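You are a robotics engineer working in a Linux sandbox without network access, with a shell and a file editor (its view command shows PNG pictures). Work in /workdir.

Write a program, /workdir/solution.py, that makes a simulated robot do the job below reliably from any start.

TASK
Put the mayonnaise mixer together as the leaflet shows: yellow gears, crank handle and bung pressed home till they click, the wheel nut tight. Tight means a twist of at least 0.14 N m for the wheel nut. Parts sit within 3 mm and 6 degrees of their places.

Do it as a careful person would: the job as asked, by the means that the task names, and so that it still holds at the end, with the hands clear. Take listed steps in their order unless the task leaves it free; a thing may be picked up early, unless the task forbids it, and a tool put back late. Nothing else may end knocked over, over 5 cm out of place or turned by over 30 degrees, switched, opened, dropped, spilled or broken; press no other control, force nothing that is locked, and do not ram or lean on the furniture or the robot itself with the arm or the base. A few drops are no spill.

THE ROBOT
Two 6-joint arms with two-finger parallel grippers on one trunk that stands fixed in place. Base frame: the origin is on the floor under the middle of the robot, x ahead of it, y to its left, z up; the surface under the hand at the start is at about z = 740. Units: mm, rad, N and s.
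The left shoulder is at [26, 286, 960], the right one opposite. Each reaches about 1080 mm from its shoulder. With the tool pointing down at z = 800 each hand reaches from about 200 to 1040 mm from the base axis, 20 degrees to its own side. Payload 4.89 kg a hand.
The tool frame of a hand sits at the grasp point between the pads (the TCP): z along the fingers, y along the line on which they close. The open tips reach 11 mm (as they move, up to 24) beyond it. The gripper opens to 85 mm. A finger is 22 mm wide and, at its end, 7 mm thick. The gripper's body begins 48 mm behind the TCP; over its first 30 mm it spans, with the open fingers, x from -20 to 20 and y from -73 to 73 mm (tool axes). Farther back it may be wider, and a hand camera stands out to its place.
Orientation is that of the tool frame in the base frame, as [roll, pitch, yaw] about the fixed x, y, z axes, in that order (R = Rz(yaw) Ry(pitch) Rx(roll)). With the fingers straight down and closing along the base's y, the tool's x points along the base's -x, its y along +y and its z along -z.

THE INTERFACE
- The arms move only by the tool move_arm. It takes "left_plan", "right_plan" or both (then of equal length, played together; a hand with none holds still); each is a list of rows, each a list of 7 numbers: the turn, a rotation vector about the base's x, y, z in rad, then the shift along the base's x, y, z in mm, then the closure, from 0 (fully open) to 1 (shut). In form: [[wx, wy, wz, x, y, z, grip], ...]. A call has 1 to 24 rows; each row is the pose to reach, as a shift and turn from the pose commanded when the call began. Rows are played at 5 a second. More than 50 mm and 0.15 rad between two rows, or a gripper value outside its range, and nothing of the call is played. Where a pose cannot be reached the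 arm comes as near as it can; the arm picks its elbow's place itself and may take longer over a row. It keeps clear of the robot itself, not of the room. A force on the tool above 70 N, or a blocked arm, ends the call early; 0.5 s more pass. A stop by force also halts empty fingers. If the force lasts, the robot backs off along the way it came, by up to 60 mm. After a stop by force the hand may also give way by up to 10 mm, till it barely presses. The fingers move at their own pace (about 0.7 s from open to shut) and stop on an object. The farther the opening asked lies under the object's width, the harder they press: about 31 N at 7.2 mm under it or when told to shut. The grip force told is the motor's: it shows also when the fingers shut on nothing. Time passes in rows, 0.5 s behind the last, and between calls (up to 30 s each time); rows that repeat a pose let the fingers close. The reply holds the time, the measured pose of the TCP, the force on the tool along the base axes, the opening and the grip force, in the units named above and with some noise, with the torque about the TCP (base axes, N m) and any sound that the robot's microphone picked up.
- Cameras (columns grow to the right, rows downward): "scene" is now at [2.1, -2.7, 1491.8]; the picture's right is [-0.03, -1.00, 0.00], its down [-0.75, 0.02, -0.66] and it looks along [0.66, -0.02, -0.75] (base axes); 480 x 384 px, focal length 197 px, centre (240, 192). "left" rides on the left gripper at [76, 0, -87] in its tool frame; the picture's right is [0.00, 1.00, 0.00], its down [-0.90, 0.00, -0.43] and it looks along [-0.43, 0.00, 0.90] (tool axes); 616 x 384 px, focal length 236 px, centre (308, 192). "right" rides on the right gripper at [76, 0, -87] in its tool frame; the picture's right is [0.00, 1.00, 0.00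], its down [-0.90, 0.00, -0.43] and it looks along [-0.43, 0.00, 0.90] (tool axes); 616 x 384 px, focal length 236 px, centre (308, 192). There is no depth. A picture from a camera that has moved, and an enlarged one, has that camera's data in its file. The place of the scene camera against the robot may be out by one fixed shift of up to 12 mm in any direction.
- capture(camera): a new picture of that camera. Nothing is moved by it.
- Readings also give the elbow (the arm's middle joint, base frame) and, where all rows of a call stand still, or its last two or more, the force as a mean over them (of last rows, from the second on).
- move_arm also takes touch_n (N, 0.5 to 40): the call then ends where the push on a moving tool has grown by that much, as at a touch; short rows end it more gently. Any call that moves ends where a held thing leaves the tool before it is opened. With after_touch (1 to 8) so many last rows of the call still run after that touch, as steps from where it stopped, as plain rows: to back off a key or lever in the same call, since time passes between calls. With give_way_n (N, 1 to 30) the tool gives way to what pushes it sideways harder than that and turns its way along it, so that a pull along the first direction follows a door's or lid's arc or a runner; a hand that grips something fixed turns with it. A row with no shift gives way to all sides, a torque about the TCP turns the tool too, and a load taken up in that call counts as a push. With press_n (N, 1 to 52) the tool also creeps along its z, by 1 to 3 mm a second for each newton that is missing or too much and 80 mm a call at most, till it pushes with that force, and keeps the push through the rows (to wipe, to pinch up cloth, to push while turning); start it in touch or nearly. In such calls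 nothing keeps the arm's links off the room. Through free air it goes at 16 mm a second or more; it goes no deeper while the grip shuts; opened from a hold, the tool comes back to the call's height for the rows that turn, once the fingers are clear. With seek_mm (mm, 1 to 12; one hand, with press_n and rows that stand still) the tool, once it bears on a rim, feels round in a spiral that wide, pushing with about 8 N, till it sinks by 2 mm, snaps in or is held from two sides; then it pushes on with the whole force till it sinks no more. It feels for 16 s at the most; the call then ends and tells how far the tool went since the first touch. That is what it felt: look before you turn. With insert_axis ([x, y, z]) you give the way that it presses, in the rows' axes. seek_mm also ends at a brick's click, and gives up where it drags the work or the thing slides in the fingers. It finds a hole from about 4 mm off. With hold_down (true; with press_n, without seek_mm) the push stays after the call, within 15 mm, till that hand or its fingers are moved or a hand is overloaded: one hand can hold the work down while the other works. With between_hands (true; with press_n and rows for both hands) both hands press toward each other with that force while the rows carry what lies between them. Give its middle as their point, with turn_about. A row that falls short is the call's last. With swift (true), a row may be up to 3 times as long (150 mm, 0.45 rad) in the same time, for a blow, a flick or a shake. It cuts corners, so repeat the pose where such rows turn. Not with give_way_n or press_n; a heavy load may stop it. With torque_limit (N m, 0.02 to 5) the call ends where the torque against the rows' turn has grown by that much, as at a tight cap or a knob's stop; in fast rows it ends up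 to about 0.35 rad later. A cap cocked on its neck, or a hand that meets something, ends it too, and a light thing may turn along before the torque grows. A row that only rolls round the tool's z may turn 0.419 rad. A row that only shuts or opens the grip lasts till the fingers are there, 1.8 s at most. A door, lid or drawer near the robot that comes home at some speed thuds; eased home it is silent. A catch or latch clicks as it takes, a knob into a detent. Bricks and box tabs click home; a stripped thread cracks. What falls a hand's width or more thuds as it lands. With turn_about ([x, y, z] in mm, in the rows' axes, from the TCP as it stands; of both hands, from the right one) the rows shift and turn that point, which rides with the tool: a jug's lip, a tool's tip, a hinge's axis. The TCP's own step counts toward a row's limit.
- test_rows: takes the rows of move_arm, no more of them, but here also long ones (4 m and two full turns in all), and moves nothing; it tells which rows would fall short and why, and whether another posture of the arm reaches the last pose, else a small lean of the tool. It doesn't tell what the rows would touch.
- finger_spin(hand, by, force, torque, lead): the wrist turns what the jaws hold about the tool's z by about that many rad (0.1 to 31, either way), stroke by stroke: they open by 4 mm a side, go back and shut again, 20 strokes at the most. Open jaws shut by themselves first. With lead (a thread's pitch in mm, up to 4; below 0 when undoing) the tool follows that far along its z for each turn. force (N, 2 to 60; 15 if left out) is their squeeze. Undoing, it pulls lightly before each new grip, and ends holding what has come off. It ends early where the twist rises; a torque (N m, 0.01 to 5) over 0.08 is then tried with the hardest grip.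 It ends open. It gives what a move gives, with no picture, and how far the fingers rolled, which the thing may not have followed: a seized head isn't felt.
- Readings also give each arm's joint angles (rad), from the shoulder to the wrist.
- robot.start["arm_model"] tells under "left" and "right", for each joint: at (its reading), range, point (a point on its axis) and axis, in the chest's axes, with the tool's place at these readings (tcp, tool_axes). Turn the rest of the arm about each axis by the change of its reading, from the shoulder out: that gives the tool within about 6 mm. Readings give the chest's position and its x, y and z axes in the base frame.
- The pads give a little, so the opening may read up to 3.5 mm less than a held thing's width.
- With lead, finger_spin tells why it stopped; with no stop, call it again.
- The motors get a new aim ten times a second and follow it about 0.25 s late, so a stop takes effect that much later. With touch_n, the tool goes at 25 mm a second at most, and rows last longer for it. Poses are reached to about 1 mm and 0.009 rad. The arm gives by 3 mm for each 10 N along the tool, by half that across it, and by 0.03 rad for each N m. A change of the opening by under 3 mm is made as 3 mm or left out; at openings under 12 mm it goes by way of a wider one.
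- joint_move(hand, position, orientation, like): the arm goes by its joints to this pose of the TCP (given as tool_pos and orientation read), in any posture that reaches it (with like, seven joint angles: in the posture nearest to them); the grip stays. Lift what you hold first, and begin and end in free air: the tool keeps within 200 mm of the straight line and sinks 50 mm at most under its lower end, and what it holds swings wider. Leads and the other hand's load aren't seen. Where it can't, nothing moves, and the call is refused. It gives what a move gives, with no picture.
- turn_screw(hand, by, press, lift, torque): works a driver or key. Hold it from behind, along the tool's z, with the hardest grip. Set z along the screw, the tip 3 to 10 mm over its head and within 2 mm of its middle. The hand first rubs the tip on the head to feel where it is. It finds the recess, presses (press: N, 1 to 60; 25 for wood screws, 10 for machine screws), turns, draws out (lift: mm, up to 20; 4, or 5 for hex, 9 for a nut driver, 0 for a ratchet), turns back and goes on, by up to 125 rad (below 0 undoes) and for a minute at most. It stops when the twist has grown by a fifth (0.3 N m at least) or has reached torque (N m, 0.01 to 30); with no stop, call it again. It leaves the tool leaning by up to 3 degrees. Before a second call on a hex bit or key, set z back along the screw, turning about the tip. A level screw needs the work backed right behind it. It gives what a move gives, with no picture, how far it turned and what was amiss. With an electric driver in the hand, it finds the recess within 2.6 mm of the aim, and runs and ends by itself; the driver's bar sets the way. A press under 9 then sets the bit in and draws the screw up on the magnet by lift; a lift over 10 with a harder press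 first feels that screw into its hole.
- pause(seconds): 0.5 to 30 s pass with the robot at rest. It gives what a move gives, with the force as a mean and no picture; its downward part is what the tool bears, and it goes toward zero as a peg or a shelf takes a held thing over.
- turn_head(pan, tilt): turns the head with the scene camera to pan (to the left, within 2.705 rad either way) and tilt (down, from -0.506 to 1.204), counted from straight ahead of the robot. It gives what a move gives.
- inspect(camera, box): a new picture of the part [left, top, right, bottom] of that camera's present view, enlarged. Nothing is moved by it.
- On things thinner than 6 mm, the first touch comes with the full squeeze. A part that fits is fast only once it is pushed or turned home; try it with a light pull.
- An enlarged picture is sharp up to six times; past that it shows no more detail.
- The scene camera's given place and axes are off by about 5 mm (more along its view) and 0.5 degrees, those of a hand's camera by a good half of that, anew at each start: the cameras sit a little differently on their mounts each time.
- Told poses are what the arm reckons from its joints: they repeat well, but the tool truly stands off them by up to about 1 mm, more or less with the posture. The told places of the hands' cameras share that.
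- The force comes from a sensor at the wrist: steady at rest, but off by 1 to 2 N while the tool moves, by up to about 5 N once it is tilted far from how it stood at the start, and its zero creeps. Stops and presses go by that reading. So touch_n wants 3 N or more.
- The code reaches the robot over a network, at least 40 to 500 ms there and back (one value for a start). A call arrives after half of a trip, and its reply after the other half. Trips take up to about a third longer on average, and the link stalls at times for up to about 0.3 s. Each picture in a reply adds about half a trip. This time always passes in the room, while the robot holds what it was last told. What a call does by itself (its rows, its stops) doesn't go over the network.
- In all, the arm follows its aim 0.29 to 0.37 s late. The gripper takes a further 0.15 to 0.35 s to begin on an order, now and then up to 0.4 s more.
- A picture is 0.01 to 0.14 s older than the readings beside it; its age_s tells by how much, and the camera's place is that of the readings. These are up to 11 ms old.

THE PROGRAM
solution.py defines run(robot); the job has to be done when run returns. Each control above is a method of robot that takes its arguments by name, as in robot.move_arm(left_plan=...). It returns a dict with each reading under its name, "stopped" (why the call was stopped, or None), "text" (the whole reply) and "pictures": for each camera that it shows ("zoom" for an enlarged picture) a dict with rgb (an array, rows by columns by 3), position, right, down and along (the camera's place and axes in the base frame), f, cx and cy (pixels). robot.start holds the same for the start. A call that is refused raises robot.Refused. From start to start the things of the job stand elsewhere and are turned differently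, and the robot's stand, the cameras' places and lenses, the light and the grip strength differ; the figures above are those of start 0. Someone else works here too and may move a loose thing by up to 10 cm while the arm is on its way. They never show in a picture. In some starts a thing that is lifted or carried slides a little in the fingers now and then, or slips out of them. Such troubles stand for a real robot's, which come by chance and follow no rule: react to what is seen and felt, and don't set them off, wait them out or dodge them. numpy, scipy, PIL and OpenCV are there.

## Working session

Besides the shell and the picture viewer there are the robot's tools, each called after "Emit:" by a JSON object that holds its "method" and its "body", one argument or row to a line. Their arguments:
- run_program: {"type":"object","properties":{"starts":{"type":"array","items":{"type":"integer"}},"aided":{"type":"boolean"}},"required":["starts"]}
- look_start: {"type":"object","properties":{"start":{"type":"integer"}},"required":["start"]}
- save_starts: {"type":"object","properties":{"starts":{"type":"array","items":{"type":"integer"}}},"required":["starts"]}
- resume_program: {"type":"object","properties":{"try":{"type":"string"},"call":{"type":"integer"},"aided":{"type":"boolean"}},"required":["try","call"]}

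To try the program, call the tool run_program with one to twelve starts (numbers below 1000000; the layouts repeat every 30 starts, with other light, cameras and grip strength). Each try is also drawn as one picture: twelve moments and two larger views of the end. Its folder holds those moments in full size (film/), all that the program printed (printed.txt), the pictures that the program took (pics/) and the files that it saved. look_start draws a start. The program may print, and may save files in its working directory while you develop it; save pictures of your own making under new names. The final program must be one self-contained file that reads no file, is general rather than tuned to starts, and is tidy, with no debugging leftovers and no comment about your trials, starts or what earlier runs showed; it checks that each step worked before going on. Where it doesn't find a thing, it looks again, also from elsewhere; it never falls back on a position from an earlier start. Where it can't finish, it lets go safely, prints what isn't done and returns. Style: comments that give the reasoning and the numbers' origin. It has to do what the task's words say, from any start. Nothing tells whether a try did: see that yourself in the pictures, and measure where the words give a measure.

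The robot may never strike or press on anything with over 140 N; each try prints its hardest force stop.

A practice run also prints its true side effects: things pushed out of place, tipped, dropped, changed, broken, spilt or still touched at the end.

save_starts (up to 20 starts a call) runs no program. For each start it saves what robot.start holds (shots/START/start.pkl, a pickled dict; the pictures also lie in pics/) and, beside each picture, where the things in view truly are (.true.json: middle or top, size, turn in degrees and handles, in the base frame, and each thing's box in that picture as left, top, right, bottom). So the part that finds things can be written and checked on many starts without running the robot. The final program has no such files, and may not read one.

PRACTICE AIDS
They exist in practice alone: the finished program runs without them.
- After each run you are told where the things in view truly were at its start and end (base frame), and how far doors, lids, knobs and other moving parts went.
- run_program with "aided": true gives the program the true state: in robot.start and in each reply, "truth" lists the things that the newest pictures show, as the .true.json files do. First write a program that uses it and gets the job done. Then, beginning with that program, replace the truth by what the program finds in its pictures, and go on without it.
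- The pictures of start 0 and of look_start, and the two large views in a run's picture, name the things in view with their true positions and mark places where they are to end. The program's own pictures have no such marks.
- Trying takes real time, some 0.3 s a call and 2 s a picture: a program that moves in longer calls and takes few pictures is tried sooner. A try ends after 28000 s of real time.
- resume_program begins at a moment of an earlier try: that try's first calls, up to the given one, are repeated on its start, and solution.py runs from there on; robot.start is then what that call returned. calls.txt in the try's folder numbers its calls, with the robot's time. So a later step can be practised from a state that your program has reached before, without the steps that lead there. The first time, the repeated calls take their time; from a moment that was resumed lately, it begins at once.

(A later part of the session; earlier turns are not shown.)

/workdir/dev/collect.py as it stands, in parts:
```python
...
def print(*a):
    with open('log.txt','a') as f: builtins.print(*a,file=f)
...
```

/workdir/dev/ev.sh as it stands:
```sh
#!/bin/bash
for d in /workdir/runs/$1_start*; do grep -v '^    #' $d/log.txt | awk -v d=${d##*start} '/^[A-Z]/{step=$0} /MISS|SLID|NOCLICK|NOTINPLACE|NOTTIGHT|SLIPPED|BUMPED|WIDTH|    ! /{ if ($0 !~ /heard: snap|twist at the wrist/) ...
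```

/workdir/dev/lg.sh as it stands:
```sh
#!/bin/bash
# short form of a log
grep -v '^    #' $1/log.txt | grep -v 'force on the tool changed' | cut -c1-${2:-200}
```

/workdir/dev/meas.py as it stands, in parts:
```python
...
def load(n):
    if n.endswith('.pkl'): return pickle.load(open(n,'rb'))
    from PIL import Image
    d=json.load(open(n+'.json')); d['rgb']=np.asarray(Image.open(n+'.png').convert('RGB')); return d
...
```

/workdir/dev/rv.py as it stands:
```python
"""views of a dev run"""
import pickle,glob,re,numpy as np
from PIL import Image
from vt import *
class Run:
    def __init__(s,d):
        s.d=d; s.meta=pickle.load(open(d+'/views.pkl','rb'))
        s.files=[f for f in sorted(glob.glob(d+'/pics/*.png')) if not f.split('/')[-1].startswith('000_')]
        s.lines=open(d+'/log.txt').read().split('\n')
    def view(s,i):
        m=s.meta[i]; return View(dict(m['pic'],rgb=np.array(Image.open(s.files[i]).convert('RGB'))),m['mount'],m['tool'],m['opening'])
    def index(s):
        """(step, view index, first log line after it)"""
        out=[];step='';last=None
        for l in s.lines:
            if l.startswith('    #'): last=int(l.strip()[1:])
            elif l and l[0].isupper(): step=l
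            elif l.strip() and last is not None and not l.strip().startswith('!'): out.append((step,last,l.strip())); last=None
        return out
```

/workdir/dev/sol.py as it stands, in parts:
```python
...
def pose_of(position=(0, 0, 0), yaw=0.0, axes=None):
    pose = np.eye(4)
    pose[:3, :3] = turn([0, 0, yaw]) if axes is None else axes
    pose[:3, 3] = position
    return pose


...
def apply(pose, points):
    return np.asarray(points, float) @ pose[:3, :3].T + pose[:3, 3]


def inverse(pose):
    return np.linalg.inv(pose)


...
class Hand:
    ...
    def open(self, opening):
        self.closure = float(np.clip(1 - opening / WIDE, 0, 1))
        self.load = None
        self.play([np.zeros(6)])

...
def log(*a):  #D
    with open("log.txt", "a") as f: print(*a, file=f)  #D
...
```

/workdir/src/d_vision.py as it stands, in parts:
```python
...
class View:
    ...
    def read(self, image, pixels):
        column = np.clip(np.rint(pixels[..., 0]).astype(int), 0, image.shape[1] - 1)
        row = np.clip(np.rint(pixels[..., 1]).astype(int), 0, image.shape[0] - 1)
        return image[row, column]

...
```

Emit:
{"method": "run_program", "body": {
  "starts": [61,67,68,69,70,71,72,73,74,90,92,93]
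}}

```text
start 61: the program ran to its end; ended at 803 s after 368 calls; force stops 0; side effects: none; picture: runs/016_start61/film.png
truly, at the start (base frame, mm): mixer jar middle [722.0, -90.0, 786.0], turned 30.0 degrees; mixer beater middle [658.0, 387.0, 795.0], turned -99.0 degrees; mixer beater middle [642.0, 288.0, 795.0], turned -99.0 degrees; mixer lid middle [806.0, 303.0, 768.0], turned -99.0 degrees; crank wheel middle [690.0, -283.0, 755.0], turned -86.0 degrees; oil dripper middle [799.0, -265.0, 775.0], turned -86.0 degrees; dripper needle middle [804.0, -335.0, 784.0], turned -86.0 degrees; small gear middle [585.0, -290.0, 755.0], turned -86.0 degrees; small gear middle [592.0, -390.0, 755.0], turned -86.0 degrees; wheel nut middle [695.0, -363.0, 751.0], turned -86.0 degrees; crank handle middle [699.0, -423.0, 760.0], turned -86.0 degrees; lid bung middle [809.0, -405.0, 758.0], turned -86.0 degrees; whisk tray middle [747.0, 312.0, 751.0], turned -99.0 degrees; gear tray middle [699.0, -342.0, 753.0], turned -86.0 degrees
truly, at the end (base frame, mm): mixer jar middle [722.0, -90.0, 786.0], turned 30.0 degrees; mixer beater middle [693.0, -107.0, 807.0], turned -61.0 degrees; mixer beater middle [729.0, -87.0, 807.0], turned -61.0 degrees; mixer lid middle [722.0, -91.0, 850.0], turned 30.0 degrees; crank wheel middle [773.0, -62.0, 853.0], turned 29.0 degrees; oil dripper middle [660.0, -94.0, 859.0], turned -67.0 degrees; dripper needle middle [660.0, -93.0, 874.0], turned -86.0 degrees; small gear middle [693.0, -107.0, 854.0], turned -99.0 degrees; small gear middle [729.0, -87.0, 854.0], turned -60.0 degrees; wheel nut middle [774.0, -61.0, 871.0], turned -85.0 degrees; crank handle middle [793.0, -50.0, 870.0], turned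 -11.0 degrees; lid bung middle [689.0, -142.0, 844.0], turned 23.0 degrees; gear tray middle [699.0, -342.0, 753.0], turned -86.0 degrees; whisk tray middle [747.0, 312.0, 751.0], turned -99.0 degrees
layout 1 torque

start 67: the program ran to its end; ended at 904 s after 402 calls; force stops 0; side effects: none; picture: runs/016_start67/film.png
truly, at the start (base frame, mm): mixer jar middle [567.0, 58.0, 786.0], turned 155.0 degrees; mixer beater middle [485.0, 381.0, 795.0], turned -80.0 degrees; mixer beater middle [502.0, 283.0, 795.0], turned -80.0 degrees; mixer lid middle [653.0, 349.0, 768.0], turned -80.0 degrees; crank wheel middle [603.0, -222.0, 755.0], turned -92.0 degrees; oil dripper middle [713.0, -216.0, 775.0], turned -92.0 degrees; dripper needle middle [711.0, -286.0, 784.0], turned -92.0 degrees; small gear middle [498.0, -218.0, 755.0], turned -92.0 degrees; small gear middle [494.0, -318.0, 755.0], turned -92.0 degrees; wheel nut middle [600.0, -302.0, 751.0], turned -92.0 degrees; crank handle middle [598.0, -362.0, 760.0], turned -92.0 degrees; lid bung middle [708.0, -356.0, 758.0], turned -92.0 degrees; whisk tray middle [594.0, 339.0, 751.0], turned -80.0 degrees; gear tray middle [606.0, -282.0, 753.0], turned -92.0 degrees
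truly, at the end (base frame, mm): mixer jar middle [567.0, 59.0, 786.0], turned 155.0 degrees; mixer beater middle [598.0, 45.0, 807.0], turned -116.0 degrees; mixer beater middle [560.0, 62.0, 807.0], turned -114.0 degrees; mixer lid middle [567.0, 59.0, 850.0], turned 155.0 degrees; crank wheel middle [513.0, 84.0, 853.0], turned 152.0 degrees; oil dripper middle [604.0, 11.0, 859.0], turned -117.0 degrees; dripper needle middle [604.0, 11.0, 874.0], turned -104.0 degrees; small gear middle [560.0, 62.0, 854.0], turned -114.0 degrees; small gear middle [598.0, 45.0, 854.0], turned -102.0 degrees; wheel nut middle [513.0, 84.0, 871.0], turned -100.0 degrees; crank handle middle [493.0, 94.0, 870.0], turned -157.0 degrees; lid bung middle [628.0, 61.0, 844.0], turned -92.0 degrees; whisk tray middle [594.0, 339.0, 751.0], turned -80.0 degrees; gear tray middle [606.0, -282.0, 753.0], turned -92.0 degrees
layout 7 torque

start 68: the program ran to its end; ended at 788 s after 356 calls; force stops 0; side effects: none; picture: runs/016_start68/film.png
truly, at the start (base frame, mm): mixer jar middle [643.0, 109.0, 786.0], turned -42.0 degrees; mixer beater middle [542.0, 496.0, 795.0], turned -92.0 degrees; mixer beater middle [538.0, 396.0, 795.0], turned -92.0 degrees; mixer lid middle [700.0, 430.0, 768.0], turned -92.0 degrees; crank wheel middle [593.0, -122.0, 755.0], turned -92.0 degrees; oil dripper middle [703.0, -116.0, 775.0], turned -92.0 degrees; dripper needle middle [701.0, -186.0, 784.0], turned -92.0 degrees; small gear middle [488.0, -118.0, 755.0], turned -92.0 degrees; small gear middle [484.0, -218.0, 755.0], turned -92.0 degrees; wheel nut middle [590.0, -202.0, 751.0], turned -92.0 degrees; crank handle middle [588.0, -262.0, 760.0],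 turned -92.0 degrees; lid bung middle [698.0, -256.0, 758.0], turned -92.0 degrees; gear tray middle [596.0, -182.0, 753.0], turned -92.0 degrees; whisk tray middle [640.0, 432.0, 751.0], turned -92.0 degrees
truly, at the end (base frame, mm): mixer jar middle [643.0, 109.0, 786.0], turned -42.0 degrees; mixer beater middle [649.0, 104.0, 807.0], turned -132.0 degrees; mixer beater middle [618.0, 132.0, 807.0], turned -132.0 degrees; mixer lid middle [642.0, 109.0, 850.0], turned -42.0 degrees; crank wheel middle [686.0, 70.0, 853.0], turned -40.0 degrees; oil dripper middle [621.0, 167.0, 859.0], turned -109.0 degrees; dripper needle middle [621.0, 168.0, 874.0], turned -90.0 degrees; small gear middle [618.0, 132.0, 854.0], turned -93.0 degrees; small gear middle [649.0, 104.0, 854.0], turned -132.0 degrees; wheel nut middle [686.0, 70.0, 871.0], turned -99.0 degrees; crank handle middle [703.0, 55.0, 870.0], turned -168.0 degrees; lid bung middle [583.0, 126.0, 844.0], turned -115.0 degrees; whisk tray middle [640.0, 432.0, 751.0], turned -92.0 degrees; gear tray middle [596.0, -182.0, 753.0], turned -92.0 degrees
layout 8 None

start 69: the program ran to its end; ended at 825 s after 358 calls; force stops 0; side effects: none; picture: runs/016_start69/film.png
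truly, at the start (base frame, mm): mixer jar middle [585.0, 46.0, 786.0], turned 72.0 degrees; mixer beater middle [559.0, 477.0, 795.0], turned -85.0 degrees; mixer beater middle [567.0, 377.0, 795.0], turned -85.0 degrees; mixer lid middle [723.0, 430.0, 768.0], turned -85.0 degrees; crank wheel middle [623.0, -232.0, 755.0], turned -93.0 degrees; oil dripper middle [733.0, -228.0, 775.0], turned -93.0 degrees; dripper needle middle [729.0, -298.0, 784.0], turned -93.0 degrees; small gear middle [518.0, -226.0, 755.0], turned -93.0 degrees; small gear middle [512.0, -325.0, 755.0], turned -93.0 degrees; wheel nut middle [618.0, -312.0, 751.0], turned -93.0 degrees; crank handle middle [614.0, -372.0, 760.0], turned -93.0 degrees; lid bung middle [725.0, -368.0, 758.0], turned -93.0 degrees; whisk tray middle [664.0, 425.0, 751.0], turned -85.0 degrees; mixer leaflet middle [877.0, 64.0, 873.0], turned -89.0 degrees; gear tray middle [624.0, -292.0, 753.0], turned -93.0 degrees
truly, at the end (base frame, mm): mixer jar middle [585.0, 46.0, 786.0], turned 72.0 degrees; mixer beater middle [575.0, 14.0, 807.0], turned -108.0 degrees; mixer beater middle [587.0, 54.0, 807.0], turned -20.0 degrees; mixer lid middle [585.0, 47.0, 850.0], turned 72.0 degrees; crank wheel middle [603.0, 103.0, 853.0], turned 71.0 degrees; oil dripper middle [541.0, 3.0, 859.0], turned -121.0 degrees; dripper needle middle [541.0, 3.0, 874.0], turned -96.0 degrees; small gear middle [587.0, 54.0, 854.0], turned -18.0 degrees; small gear middle [575.0, 14.0, 854.0], turned -82.0 degrees; wheel nut middle [603.0, 103.0, 871.0], turned -83.0 degrees; crank handle middle [610.0, 124.0, 870.0], turned -61.0 degrees; lid bung middle [595.0, -14.0, 844.0], turned -172.0 degrees; whisk tray middle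 [664.0, 425.0, 751.0], turned -85.0 degrees; gear tray middle [624.0, -292.0, 753.0], turned -93.0 degrees
layout 9 None

start 70: the program ran to its end; ended at 808 s after 356 calls; force stops 0; side effects: none; picture: runs/016_start70/film.png
truly, at the start (base frame, mm): mixer jar middle [615.0, -2.0, 786.0], turned -118.0 degrees; mixer beater middle [488.0, 434.0, 795.0], turned -84.0 degrees; mixer beater middle [498.0, 334.0, 795.0], turned -84.0 degrees; mixer lid middle [653.0, 390.0, 768.0], turned -84.0 degrees; crank wheel middle [605.0, -184.0, 755.0], turned -90.0 degrees; oil dripper middle [715.0, -173.0, 775.0], turned -89.0 degrees; dripper needle middle [716.0, -243.0, 784.0], turned -90.0 degrees; small gear middle [500.0, -185.0, 755.0], turned -90.0 degrees; small gear middle [501.0, -285.0, 755.0], turned -90.0 degrees; wheel nut middle [606.0, -264.0, 751.0], turned -90.0 degrees; crank handle middle [607.0, -324.0, 760.0], turned -90.0 degrees; lid bung middle [717.0, -313.0, 758.0], turned -90.0 degrees; gear tray middle [611.0, -244.0, 753.0], turned -90.0 degrees; whisk tray middle [593.0, 384.0, 751.0], turned -84.0 degrees; mixer leaflet middle [899.0, 74.0, 873.0], turned -89.0 degrees
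truly, at the end (base frame, mm): mixer jar middle [615.0, -2.0, 786.0], turned -118.0 degrees; mixer beater middle [632.0, 28.0, 807.0], turned -118.0 degrees; mixer beater middle [612.0, -9.0, 807.0], turned -30.0 degrees; mixer lid middle [615.0, -1.0, 850.0], turned -118.0 degrees; crank wheel middle [587.0, -53.0, 853.0], turned -119.0 degrees; oil dripper middle [666.0, 34.0, 859.0], turned -113.0 degrees; dripper needle middle [665.0, 34.0, 874.0], turned -93.0 degrees; small gear middle [612.0, -9.0, 854.0], turned -28.0 degrees; small gear middle [632.0, 28.0, 854.0], turned -92.0 degrees; wheel nut middle [587.0, -53.0, 871.0], turned -86.0 degrees; crank handle middle [576.0, -73.0, 870.0], turned 13.0 degrees; lid bung middle [617.0, 61.0, 844.0], turned 177.0 degrees; whisk tray middle [593.0, 384.0, 751.0], turned -84.0 degrees; gear tray middle [611.0, -244.0, 753.0], turned -90.0 degrees
layout 10 None

start 71: the program ran to its end; ended at 787 s after 355 calls; force stops 0; side effects: none; picture: runs/016_start71/film.png
truly, at the start (base frame, mm): mixer jar middle [695.0, 38.0, 786.0], turned -157.0 degrees; mixer beater middle [594.0, 399.0, 795.0], turned -94.0 degrees; mixer beater middle [588.0, 299.0, 795.0], turned -94.0 degrees; mixer lid middle [750.0, 329.0, 768.0], turned -94.0 degrees; crank wheel middle [721.0, -329.0, 755.0], turned -92.0 degrees; oil dripper middle [831.0, -323.0, 775.0], turned -92.0 degrees; dripper needle middle [829.0, -393.0, 784.0], turned -92.0 degrees; small gear middle [616.0, -326.0, 755.0], turned -92.0 degrees; small gear middle [613.0, -426.0, 755.0], turned -92.0 degrees; wheel nut middle [718.0, -409.0, 751.0], turned -92.0 degrees; crank handle middle [716.0, -469.0, 760.0], turned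 -92.0 degrees; lid bung middle [827.0, -463.0, 758.0], turned -92.0 degrees; gear tray middle [724.0, -389.0, 753.0], turned -92.0 degrees; whisk tray middle [690.0, 333.0, 751.0], turned -94.0 degrees; mixer leaflet middle [934.0, -28.0, 873.0], turned -91.0 degrees
truly, at the end (base frame, mm): mixer jar middle [695.0, 38.0, 786.0], turned -157.0 degrees; mixer beater middle [726.0, 51.0, 807.0], turned -67.0 degrees; mixer beater middle [688.0, 35.0, 807.0], turned -68.0 degrees; mixer lid middle [695.0, 38.0, 850.0], turned -157.0 degrees; crank wheel middle [641.0, 15.0, 853.0], turned -159.0 degrees; oil dripper middle [756.0, 34.0, 859.0], turned -119.0 degrees; dripper needle middle [756.0, 35.0, 874.0], turned -94.0 degrees; small gear middle [726.0, 51.0, 854.0], turned -106.0 degrees; small gear middle [688.0, 35.0, 854.0], turned -66.0 degrees; wheel nut middle [641.0, 15.0, 871.0], turned -85.0 degrees; crank handle middle [620.0, 7.0, 870.0], turned -120.0 degrees; lid bung middle [735.0, 86.0, 844.0], turned -44.0 degrees; whisk tray middle [690.0, 333.0, 751.0], turned -94.0 degrees; gear tray middle [724.0, -390.0, 753.0], turned -92.0 degrees
layout 11 None

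start 72: the program ran to its end; ended at 767 s after 386 calls; force stops 0; side effects: none; picture: runs/016_start72/film.png
truly, at the start (base frame, mm): mixer jar middle [694.0, 20.0, 786.0], turned -172.0 degrees; mixer beater middle [561.0, 349.0, 795.0], turned -92.0 degrees; mixer beater middle [557.0, 249.0, 795.0], turned -92.0 degrees; mixer lid middle [719.0, 283.0, 768.0], turned -92.0 degrees; crank wheel middle [689.0, -230.0, 755.0], turned -92.0 degrees; oil dripper middle [799.0, -224.0, 775.0], turned -92.0 degrees; dripper needle middle [797.0, -294.0, 784.0], turned -92.0 degrees; small gear middle [584.0, -227.0, 755.0], turned -92.0 degrees; small gear middle [581.0, -327.0, 755.0], turned -92.0 degrees; wheel nut middle [686.0, -310.0, 751.0], turned -92.0 degrees; crank handle middle [684.0, -370.0, 760.0], turned -92.0 degrees; lid bung middle [795.0, -364.0, 758.0], turned -92.0 degrees; whisk tray middle [659.0, 285.0, 751.0], turned -92.0 degrees; gear tray middle [692.0, -290.0, 753.0], turned -92.0 degrees; mixer leaflet middle [937.0, 53.0, 873.0], turned -90.0 degrees
truly, at the end (base frame, mm): mixer jar middle [695.0, 20.0, 786.0], turned -172.0 degrees; mixer beater middle [728.0, 24.0, 807.0], turned -83.0 degrees; mixer beater middle [687.0, 19.0, 807.0], turned -82.0 degrees; mixer lid middle [695.0, 20.0, 850.0], turned -172.0 degrees; crank wheel middle [637.0, 12.0, 853.0], turned -169.0 degrees; oil dripper middle [754.0, 0.0, 859.0], turned -119.0 degrees; dripper needle middle [754.0, -1.0, 874.0], turned -94.0 degrees; small gear middle [728.0, 24.0, 854.0], turned -95.0 degrees; small gear middle [687.0, 19.0, 854.0], turned -82.0 degrees; wheel nut middle [636.0, 12.0, 871.0], turned -91.0 degrees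; crank handle middle [614.0, 7.0, 870.0], turned -118.0 degrees; lid bung middle [746.0, 55.0, 844.0], turned -59.0 degrees; whisk tray middle [659.0, 285.0, 751.0], turned -92.0 degrees; gear tray middle [692.0, -291.0, 753.0], turned -92.0 degrees
layout 12 None

start 73: the program ran to its end; ended at 759 s after 370 calls; force stops 0; side effects: none; picture: runs/016_start73/film.png
truly, at the start (base frame, mm): mixer jar middle [753.0, -32.0, 786.0], turned 35.0 degrees; mixer beater middle [610.0, 368.0, 795.0], turned -101.0 degrees; mixer beater middle [591.0, 270.0, 795.0], turned -101.0 degrees; mixer lid middle [756.0, 279.0, 768.0], turned -101.0 degrees; crank wheel middle [707.0, -304.0, 755.0], turned -93.0 degrees; oil dripper middle [817.0, -300.0, 775.0], turned -93.0 degrees; dripper needle middle [814.0, -370.0, 784.0], turned -93.0 degrees; small gear middle [602.0, -298.0, 755.0], turned -93.0 degrees; small gear middle [597.0, -398.0, 755.0], turned -93.0 degrees; wheel nut middle [703.0, -384.0, 751.0], turned -93.0 degrees; crank handle middle [699.0, -444.0, 760.0], turned -93.0 degrees; lid bung middle [810.0, -440.0, 758.0], turned -93.0 degrees; gear tray middle [709.0, -364.0, 753.0], turned -93.0 degrees; whisk tray middle [697.0, 290.0, 751.0], turned -101.0 degrees
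truly, at the end (base frame, mm): mixer jar middle [753.0, -32.0, 786.0], turned 35.0 degrees; mixer beater middle [760.0, -27.0, 807.0], turned -56.0 degrees; mixer beater middle [725.0, -51.0, 807.0], turned -146.0 degrees; mixer lid middle [753.0, -32.0, 850.0], turned 35.0 degrees; crank wheel middle [801.0, 1.0, 853.0], turned 31.0 degrees; oil dripper middle [691.0, -40.0, 859.0], turned -113.0 degrees; dripper needle middle [691.0, -40.0, 874.0], turned -94.0 degrees; small gear middle [725.0, -51.0, 854.0], turned -96.0 degrees; small gear middle [760.0, -27.0, 854.0], turned -79.0 degrees; wheel nut middle [802.0, 2.0, 871.0], turned -94.0 degrees; crank handle middle [821.0, 14.0, 870.0], turned -127.0 degrees; lid bung middle [724.0, -86.0, 844.0], turned -34.0 degrees; gear tray middle [709.0, -364.0, 753.0], turned -93.0 degrees; whisk tray middle [697.0, 290.0, 751.0], turned -101.0 degrees
layout 13 None

start 74: the program ran to its end; ended at 796 s after 370 calls; force stops 0; side effects: none; picture: runs/016_start74/film.png
truly, at the start (base frame, mm): mixer jar middle [637.0, 47.0, 786.0], turned 24.0 degrees; mixer beater middle [549.0, 458.0, 795.0], turned -104.0 degrees; mixer beater middle [524.0, 361.0, 795.0], turned -104.0 degrees; mixer lid middle [688.0, 360.0, 768.0], turned -104.0 degrees; crank wheel middle [591.0, -205.0, 755.0], turned -83.0 degrees; oil dripper middle [699.0, -181.0, 775.0], turned -83.0 degrees; dripper needle middle [708.0, -251.0, 784.0], turned -83.0 degrees; small gear middle [487.0, -218.0, 755.0], turned -83.0 degrees; small gear middle [499.0, -317.0, 755.0], turned -83.0 degrees; wheel nut middle [601.0, -284.0, 751.0], turned -83.0 degrees; crank handle middle [608.0, -344.0, 760.0],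 turned -83.0 degrees; lid bung middle [716.0, -320.0, 758.0], turned -83.0 degrees; whisk tray middle [630.0, 375.0, 751.0], turned -104.0 degrees; gear tray middle [603.0, -264.0, 753.0], turned -83.0 degrees; mixer leaflet middle [888.0, -7.0, 873.0], turned -90.0 degrees
truly, at the end (base frame, mm): mixer jar middle [637.0, 47.0, 786.0], turned 24.0 degrees; mixer beater middle [606.0, 33.0, 807.0], turned -65.0 degrees; mixer beater middle [645.0, 50.0, 807.0], turned -66.0 degrees; mixer lid middle [637.0, 47.0, 850.0], turned 24.0 degrees; crank wheel middle [691.0, 71.0, 853.0], turned 25.0 degrees; oil dripper middle [575.0, 50.0, 859.0], turned -64.0 degrees; dripper needle middle [575.0, 49.0, 874.0], turned -84.0 degrees; small gear middle [606.0, 33.0, 854.0], turned -77.0 degrees; small gear middle [645.0, 50.0, 854.0], turned -67.0 degrees; wheel nut middle [691.0, 71.0, 871.0], turned -76.0 degrees; crank handle middle [712.0, 81.0, 870.0], turned -29.0 degrees; lid bung middle [598.0, -1.0, 844.0], turned 21.0 degrees; whisk tray middle [630.0, 375.0, 751.0], turned -104.0 degrees; gear tray middle [604.0, -264.0, 753.0], turned -83.0 degrees
layout 14 None

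start 90: the program ran to its end; ended at 820 s after 381 calls; force stops 0; side effects: none; picture: runs/016_start90/film.png
truly, at the start (base frame, mm): mixer jar middle [685.0, -4.0, 786.0], turned 97.0 degrees; mixer beater middle [554.0, 364.0, 795.0], turned -85.0 degrees; mixer beater middle [563.0, 265.0, 795.0], turned -85.0 degrees; mixer lid middle [718.0, 319.0, 768.0], turned -85.0 degrees; crank wheel middle [636.0, -280.0, 755.0], turned -82.0 degrees; oil dripper middle [743.0, -255.0, 775.0], turned -82.0 degrees; dripper needle middle [753.0, -324.0, 784.0], turned -82.0 degrees; small gear middle [532.0, -295.0, 755.0], turned -82.0 degrees; small gear middle [546.0, -394.0, 755.0], turned -82.0 degrees; wheel nut middle [647.0, -359.0, 751.0], turned -82.0 degrees; crank handle middle [655.0, -419.0, 760.0], turned -82.0 degrees; lid bung middle [763.0, -393.0, 758.0], turned -82.0 degrees; whisk tray middle [659.0, 313.0, 751.0], turned -85.0 degrees; gear tray middle [649.0, -339.0, 753.0], turned -82.0 degrees
truly, at the end (base frame, mm): mixer jar middle [686.0, -4.0, 786.0], turned 97.0 degrees; mixer beater middle [690.0, -37.0, 807.0], turned -82.0 degrees; mixer beater middle [685.0, 4.0, 807.0], turned -83.0 degrees; mixer lid middle [686.0, -3.0, 850.0], turned 98.0 degrees; crank wheel middle [678.0, 55.0, 853.0], turned 97.0 degrees; oil dripper middle [665.0, -61.0, 859.0], turned -65.0 degrees; dripper needle middle [665.0, -61.0, 874.0], turned -84.0 degrees; small gear middle [690.0, -37.0, 854.0], turned -82.0 degrees; small gear middle [685.0, 4.0, 854.0], turned -147.0 degrees; wheel nut middle [678.0, 55.0, 871.0], turned -79.0 degrees; crank handle middle [675.0, 78.0, 870.0], turned -123.0 degrees; lid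 bung middle [721.0, -54.0, 844.0], turned -84.0 degrees; gear tray middle [649.0, -339.0, 753.0], turned -82.0 degrees; whisk tray middle [659.0, 313.0, 751.0], turned -85.0 degrees
layout 0 None

start 92: the program ran to its end; ended at 730 s after 351 calls; force stops 0; side effects: none; picture: runs/016_start92/film.png
truly, at the start (base frame, mm): mixer jar middle [721.0, -15.0, 786.0], turned -26.0 degrees; mixer beater middle [554.0, 378.0, 795.0], turned -91.0 degrees; mixer beater middle [552.0, 278.0, 795.0], turned -91.0 degrees; mixer lid middle [713.0, 314.0, 768.0], turned -91.0 degrees; crank wheel middle [636.0, -224.0, 755.0], turned -90.0 degrees; oil dripper middle [746.0, -213.0, 775.0], turned -90.0 degrees; dripper needle middle [746.0, -283.0, 784.0], turned -90.0 degrees; small gear middle [531.0, -224.0, 755.0], turned -90.0 degrees; small gear middle [531.0, -324.0, 755.0], turned -90.0 degrees; wheel nut middle [636.0, -304.0, 751.0], turned -90.0 degrees; crank handle middle [637.0, -364.0, 760.0], turned -90.0 degrees; lid bung middle [747.0, -353.0, 758.0], turned -90.0 degrees; gear tray middle [641.0, -284.0, 753.0], turned -90.0 degrees; whisk tray middle [653.0, 315.0, 751.0], turned -91.0 degrees
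truly, at the end (base frame, mm): mixer jar middle [721.0, -14.0, 786.0], turned -26.0 degrees; mixer beater middle [690.0, 1.0, 807.0], turned -115.0 degrees; mixer beater middle [728.0, -18.0, 807.0], turned -116.0 degrees; mixer lid middle [720.0, -15.0, 850.0], turned -26.0 degrees; crank wheel middle [773.0, -40.0, 853.0], turned -25.0 degrees; oil dripper middle [683.0, 35.0, 859.0], turned -115.0 degrees; dripper needle middle [683.0, 35.0, 874.0], turned -90.0 degrees; small gear middle [728.0, -18.0, 854.0], turned -115.0 degrees; small gear middle [690.0, 1.0, 854.0], turned -77.0 degrees; wheel nut middle [774.0, -40.0, 871.0], turned -84.0 degrees; crank handle middle [794.0, -50.0, 870.0], turned -75.0 degrees; lid bung middle [659.0, -16.0, 844.0], turned -31.0 degrees; whisk tray middle [653.0, 315.0, 751.0], turned -91.0 degrees; gear tray middle [641.0, -284.0, 753.0], turned -90.0 degrees
layout 2 None

start 93: the program ran to its end; ended at 823 s after 369 calls; force stops 0; side effects: none; picture: runs/016_start93/film.png
truly, at the start (base frame, mm): mixer jar middle [633.0, -15.0, 786.0], turned 121.0 degrees; mixer beater middle [602.0, 386.0, 795.0], turned -91.0 degrees; mixer beater middle [600.0, 286.0, 795.0], turned -91.0 degrees; mixer lid middle [761.0, 323.0, 768.0], turned -91.0 degrees; crank wheel middle [646.0, -274.0, 755.0], turned -92.0 degrees; oil dripper middle [757.0, -267.0, 775.0], turned -92.0 degrees; dripper needle middle [754.0, -337.0, 784.0], turned -92.0 degrees; small gear middle [541.0, -270.0, 755.0], turned -92.0 degrees; small gear middle [538.0, -370.0, 755.0], turned -92.0 degrees; wheel nut middle [644.0, -353.0, 751.0], turned -92.0 degrees; crank handle middle [642.0, -413.0, 760.0],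 turned -92.0 degrees; lid bung middle [752.0, -407.0, 758.0], turned -92.0 degrees; gear tray middle [650.0, -334.0, 753.0], turned -92.0 degrees; whisk tray middle [701.0, 324.0, 751.0], turned -91.0 degrees
truly, at the end (base frame, mm): mixer jar middle [633.0, -15.0, 786.0], turned 121.0 degrees; mixer beater middle [629.0, -8.0, 807.0], turned -149.0 degrees; mixer beater middle [651.0, -44.0, 807.0], turned -60.0 degrees; mixer lid middle [633.0, -15.0, 850.0], turned 121.0 degrees; crank wheel middle [603.0, 36.0, 853.0], turned 121.0 degrees; oil dripper middle [638.0, -76.0, 859.0], turned -115.0 degrees; dripper needle middle [638.0, -77.0, 874.0], turned -90.0 degrees; small gear middle [651.0, -44.0, 854.0], turned -86.0 degrees; small gear middle [629.0, -8.0, 854.0], turned -148.0 degrees; wheel nut middle [603.0, 36.0, 871.0], turned -89.0 degrees; crank handle middle [591.0, 55.0, 870.0], turned 164.0 degrees; lid bung middle [686.0, -47.0, 844.0], turned -126.0 degrees; gear tray middle [650.0, -334.0, 753.0], turned -92.0 degrees; whisk tray middle [701.0, 324.0, 751.0], turned -91.0 degrees
layout 3 None
```

```bash
cd /workdir && for s in 61 67; do grep -E '^  T' runs/016_start$s/log.txt | awk '{printf "%s | ", $0}' | sed -E 's/\[[^,]*,[^,]*,//g; s/\]//g; s/ +/ /g'; echo; done; dev/ev.sh 016 | cut -c1-150; python dev/stats.py 016 | cut -c1-170
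```

```text
 T0 0.01 0.9065926535897935 23.1 | T 0 0.06 0.8986 | T 1 0.06 0.8986 | T 2 0.19 0.8956 | T 3 0.21 0.8886 | T 4 0.22 0.8816 | T 5 0.22 0.8796 | T 6 0.24 0.8676 | T 7 0.24 0.8676 | T 8 0.24 0.8566 | T 9 0.24 0.8516 | T 10 0.25 0.8516 | T 11 0.27 0.8396 | T 12 0.28 0.8396 | 
 T0 -0.03 1.1515926535897931 23.1 | T 0 -0.04 1.1516 | T 1 0.02 1.1446 | T 2 0.17 1.1396 | T 3 0.19 1.1386 | T 4 0.2 1.1346 | T 5 0.23 1.1236 | T 6 0.23 1.1226 | T 7 0.19 1.1116 | T 8 0.24 1.1106 | 
67 FIRST BEATER:  grip 0.33 0.64 [-0.44  0.51 -0.01 -0.22 -0.1  -0.45] [ 2.19  0.4  15.73  0.08  1.12  3.21] SLID
67 LID:  grip 0.16 0.78 [ 1.24  0.38  0.17 -0.2  -0.09  1.18] [-0.41  1.32  7.4  -0.92 -1.94  0.11] SLID
67 CRANK WHEEL:  pre 0.03 [0.36 0.12] -18.9 heading 1.18 off [-0.59 -0.35  0.3 ]
67 CRANK WHEEL:  confirm crank wheel 0.04 [-0.27  2.15  0.  ] -93.0 [-0.25 -0.22]
67 CRANK WHEEL:  grip 0.15 0.68 [ 0.37  0.22  0.01 -0.07  0.01  0.09] [-0.98  0.11  4.3  -0.01 -0.96  4.  ] SLID
73 SECOND BEATER:  grip 0.32 0.7 [-0.28  0.24 -0.   -0.17 -0.06  0.28] [ 0.62  0.5  15.75 -0.38 -0.74  2.29] SLID
73 FIRST GEAR:  grip 0.44 0.65 [-0.05 -0.23 -0.    0.01 -0.02 -0.12] [-0.08 -0.23  0.1   0.03  0.11  6.82] SLID
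74 LID:  grip 0.31 0.95 [ 1.18 -0.18  0.19  0.23 -0.09 -0.76] [ 1.11 -0.74  6.31  0.22  1.94  0.01] SLID
74 WHEEL NUT:    ! right stopped in row 5 (right hand): the held thing left the tool; the commanded pose is now the measured one [] [ 600.5 -284.4  79
74 WHEEL NUT:  SLIPPED [ 600.93 -284.6   769.4 ]
90 SECOND GEAR:  pre 0.05 [-1.49 -2.22] 15.9 heading 0.02 off [ 1.16 -2.18  0.06]
90 SECOND GEAR:  confirm yellow gear 0.0 [ 0.7   0.83 -0.  ] 21.0 
93 FIRST BEATER:  grip 0.3 0.7 [ 0.1   0.07 -0.   -0.05  0.02  0.19] [ 1.    0.24 10.89 -0.2  -0.31  4.44] SLID
93 LID:  grip 0.63 0.77 [ 1.12  1.19  1.   -1.26 -0.03  1.04] [-0.04  0.24  3.01 -0.12 -1.03  0.11] SLID
93 FIRST GEAR:  grip 0.47 0.61 [ 0.01  0.07  0.   -0.35 -0.03  1.2 ] [-0.22 -0.17  0.34  0.08 -0.09  3.94] SLID
CALIB 
     misfit 0.17..0.25
JAR 
     confirm 0.58..0.71
BEATER -0.1 0.1 2.8>2.6>2.5>2.2>2.0 -0.2 0.2 -0.0 0.1 0.2 0.1 0.1 0.0 -0.1 0.0 -0.0 -0.0 3.1>3.0>2.6>2.3>2.2 0.1 -0.2 0.1 0.0 -0.3 -0.3 1.8>1.4>1.3>1.3>1.3 -0.0
     confirm 0.35..0.61 | pre 0.53..0.72 | gripped 0.51..0.72 | mixer_sight 0.47..0.69 | grip 0.54..0.75 | gripgain -0.01..0.40 | mixer_line 0.51..0.74 | mixer_res 0.45..
LID -0.1 0.3 0.2 -0.4 -0.1 4.5>0.1 3.0>0.0 5.2>-0.3 -0.3 4.3>-0.1 -0.5 3.5>-0.1
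     confirm 0.77..0.92 | pre 0.65..0.93 | gripped 0.65..0.95 | mixer_sight 0.43..0.50 | grip 0.64..0.95 | gripgain -0.02..0.64 | mixer_line 0.03..0.38 | mixer_res 0.30..
GEAR 1.1>-0.8 1.0>-1.2 0.5>-2.0 0.7>-1.2 1.1>-1.0 0.8>-1.9 0.9>-1.0 0.8>-1.1 1.1>-0.5 0.8>-0.6 1.0>-1.0 0.9>-0.6 0.7>-2.0 1.2>-0.8 0.5>-1.7 0.8>-1.9 1.1>-0.9 1.3>-1.2 1.0
     confirm 0.00..0.77 | pre 0.05..0.69 | gripped 0.60..0.71 | mixer_sight 0.56..0.85 | grip 0.55..0.72 | gripgain -0.12..0.21 | mixer_line 0.52..0.83 | mixer_res 0.60..
CRANK WHEEL 0.2 10.0>-0.1 0.8 0.5 0.5 0.4 21.3>6.3>0.6 0.2 0.6 0.6 0.5 0.4
     confirm 0.04..0.74 | pre 0.03..0.72 | gripped 0.61..0.70 | mixer_sight 0.59..0.80 | grip 0.57..0.70 | gripgain -0.02..0.53 | mixer_line 0.58..0.77 | mixer_res 0.58..
WHEEL NUT -0.2 -0.1 -0.1 -0.1 0.0 0.0 -0.2 -0.0 -0.1 0.2 -0.2 -0.1
     confirm 0.38..0.63 | pre 0.60..0.79 | gripped 0.52..0.74 | mixer_sight 0.62..0.70 | grip 0.67..0.78 | gripgain -0.01..0.02 | mixer_line 0.64..0.74 | result 0.51..0.7
CRANK HANDLE -0.0>-2.3 0.4>-2.9 0.1>-5.5 0.3>-3.3 0.1>-1.7 0.5>-5.4 0.6>-4.5 0.0>-3.8 0.5>-3.8 0.2>-2.4 -0.1>-2.2 0.3>-2.2
     confirm 0.75..0.86 | pre 0.77..0.86 | gripped 0.62..0.72 | mixer_sight 0.54..0.68 | grip 0.65..0.71 | gripgain 0.00..0.03 | mixer_line 0.57..0.74 | mixer_res 0.44..0
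BUNG 4.1>-1.0 4.4>-0.9 5.2>-1.2 8.8>-1.3 8.8>-1.2 4.1>-1.6 8.6>-0.9 4.1>-0.8 4.1>-1.0 3.9>-1.3 7.1>-0.7 10.1>0.1
     confirm 0.82..0.89 | pre 0.84..0.89 | gripped 0.66..0.76 | mixer_sight 0.61..0.75 | grip 0.69..0.80 | gripgain -0.02..0.04 | mixer_line 0.53..0.77 | mixer_res 0.58..
DRIPPER -0.3 -0.8 -0.4 -0.7 -0.4 -0.4 -0.6 -0.4 -0.5 -0.7 -0.4 -0.6
     confirm 0.86..0.93 | pre 0.80..0.88 | gripped 0.79..0.88 | mixer_sight 0.62..0.79 | grip 0.79..0.84 | gripgain -0.02..0.02 | mixer_line 0.55..0.82 | mixer_res 0.60..
NEEDLE -0.3 -0.2 -0.2 0.2 0.1 0.0 -0.2 -0.1 -0.2 -0.1 -0.3 -0.1
     confirm 0.55..0.75 | pre 0.69..0.78 | gripped 0.58..0.72 | mixer_sight 0.67..0.80 | grip 0.67..0.76 | gripgain -0.02..0.03 | mixer_line 0.65..0.82 | mixer_res 0.64..
```

```bash
cd /workdir; python - <<'E'
import sys,json,re; sys.path.insert(0,'/workdir/dev')
from rv import *
def tr(start):
    out={}
    for f in glob.glob(f'/workdir/shots/{start%30}/**/*.true.json',recursive=True):
        t=json.load(open(f)); t=t if isinstance(t,list) else t.get('things',t)
        for x in t: out.setdefault(x['name'],x)
    return out
t=tr(0); print(t['whisk tray'],t['gear tray'])
for d in sorted(glob.glob('runs/01[2-6]_start*')):
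    st=int(d.split('start')[1]); L=open(d+'/log.txt').read().split('\n'); seen=False; t=tr(st)
    for i,l in enumerate(L):
        if re.match('[A-Z]',l) and not l.startswith('LAY'): seen=l
        m=re.match(r'  finds ([a-z ]+) \[\(([\d.]+), array\(\[ *(-?[\d.]+), +(-?[\d.]+)',l)
        if m and seen and any(re.match(r'  pre 0\.[012]',x) for x in L[max(0,i-16):i]):
            tray=t['whisk tray' if float(m[4])>0 else 'gear tray']; p=apply(inverse(pose_of(tray['centre'],np.radians(tray['yaw']))),[float(m[3]),float(m[4]),0])
            print(d[5:],m[1],m[2],'in tray',p[:2].round(),'half',np.array(tray['size'][:2])/2)
E
dev/lg.sh runs/016_start74 200 | awk '/^WHEEL NUT/{p=1} p' | head -9
```

```text
{'name': 'whisk tray', 'centre': [659.0, 313.0, 751.0], 'size': [240.0, 330.0, 22.0], 'yaw': -85.0, 'tilt': 0, 'foot_top_z': [740.0, 762.0], 'box': [140, 169, 197, 225]} {'name': 'gear tray', 'centre': [649.0, -339.0, 753.0], 'size': [240.0, 330.0, 26.0], 'yaw': -82.0, 'tilt': 0, 'foot_top_z': [740.0, 766.0], 'box': [272, 166, 342, 224]}
012_start0 wheel nut 0.85 in tray [-35. -51.] half [120. 165.]
012_start1 yellow gear 0.95 in tray [ 17. -54.] half [120. 165.]
012_start3 yellow gear 0.95 in tray [-32. -70.] half [120. 165.]
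013_start9 lid 1.1 in tray [ 6. -7.] half [120. 165.]
014_start39 yellow gear 1.02 in tray [ 56. -52.] half [120. 165.]
015_start60 wheel nut 0.69 in tray [-58.  -4.] half [120. 165.]
016_start67 crank wheel 0.94 in tray [-53. -62.] half [120. 165.]
016_start90 yellow gear 0.94 in tray [-13. -70.] half [120. 165.]
WHEEL NUT
  confirm wheel nut 0.49 [ 1.67 -3.45 -0.  ] -0.0 
  pre 0.74 [-0.07 -0.01] -0.0 heading 0.0 off [-0.47 -0.14 -0.23]
  gripped 0.71 23.2 [-0.57 -0.1  28.9 ] 36.5
    ! right stopped in row 5 (right hand): the held thing left the tool; the commanded pose is now the measured one [] [ 600.5 -284.4  798.3] 0.0 t 404.1
  SLIPPED [ 600.93 -284.6   769.4 ]
  confirm wheel nut 0.47 [ 0.22 -0.61  0.  ] 0.0 
  pre 0.79 [-0.09 -0.59] 0.0 heading 0.0 off [-0.66 -0.71 -0.32]
  gripped 0.63 22.7 [ 0.34 -0.26 29.3 ] 37.1
```

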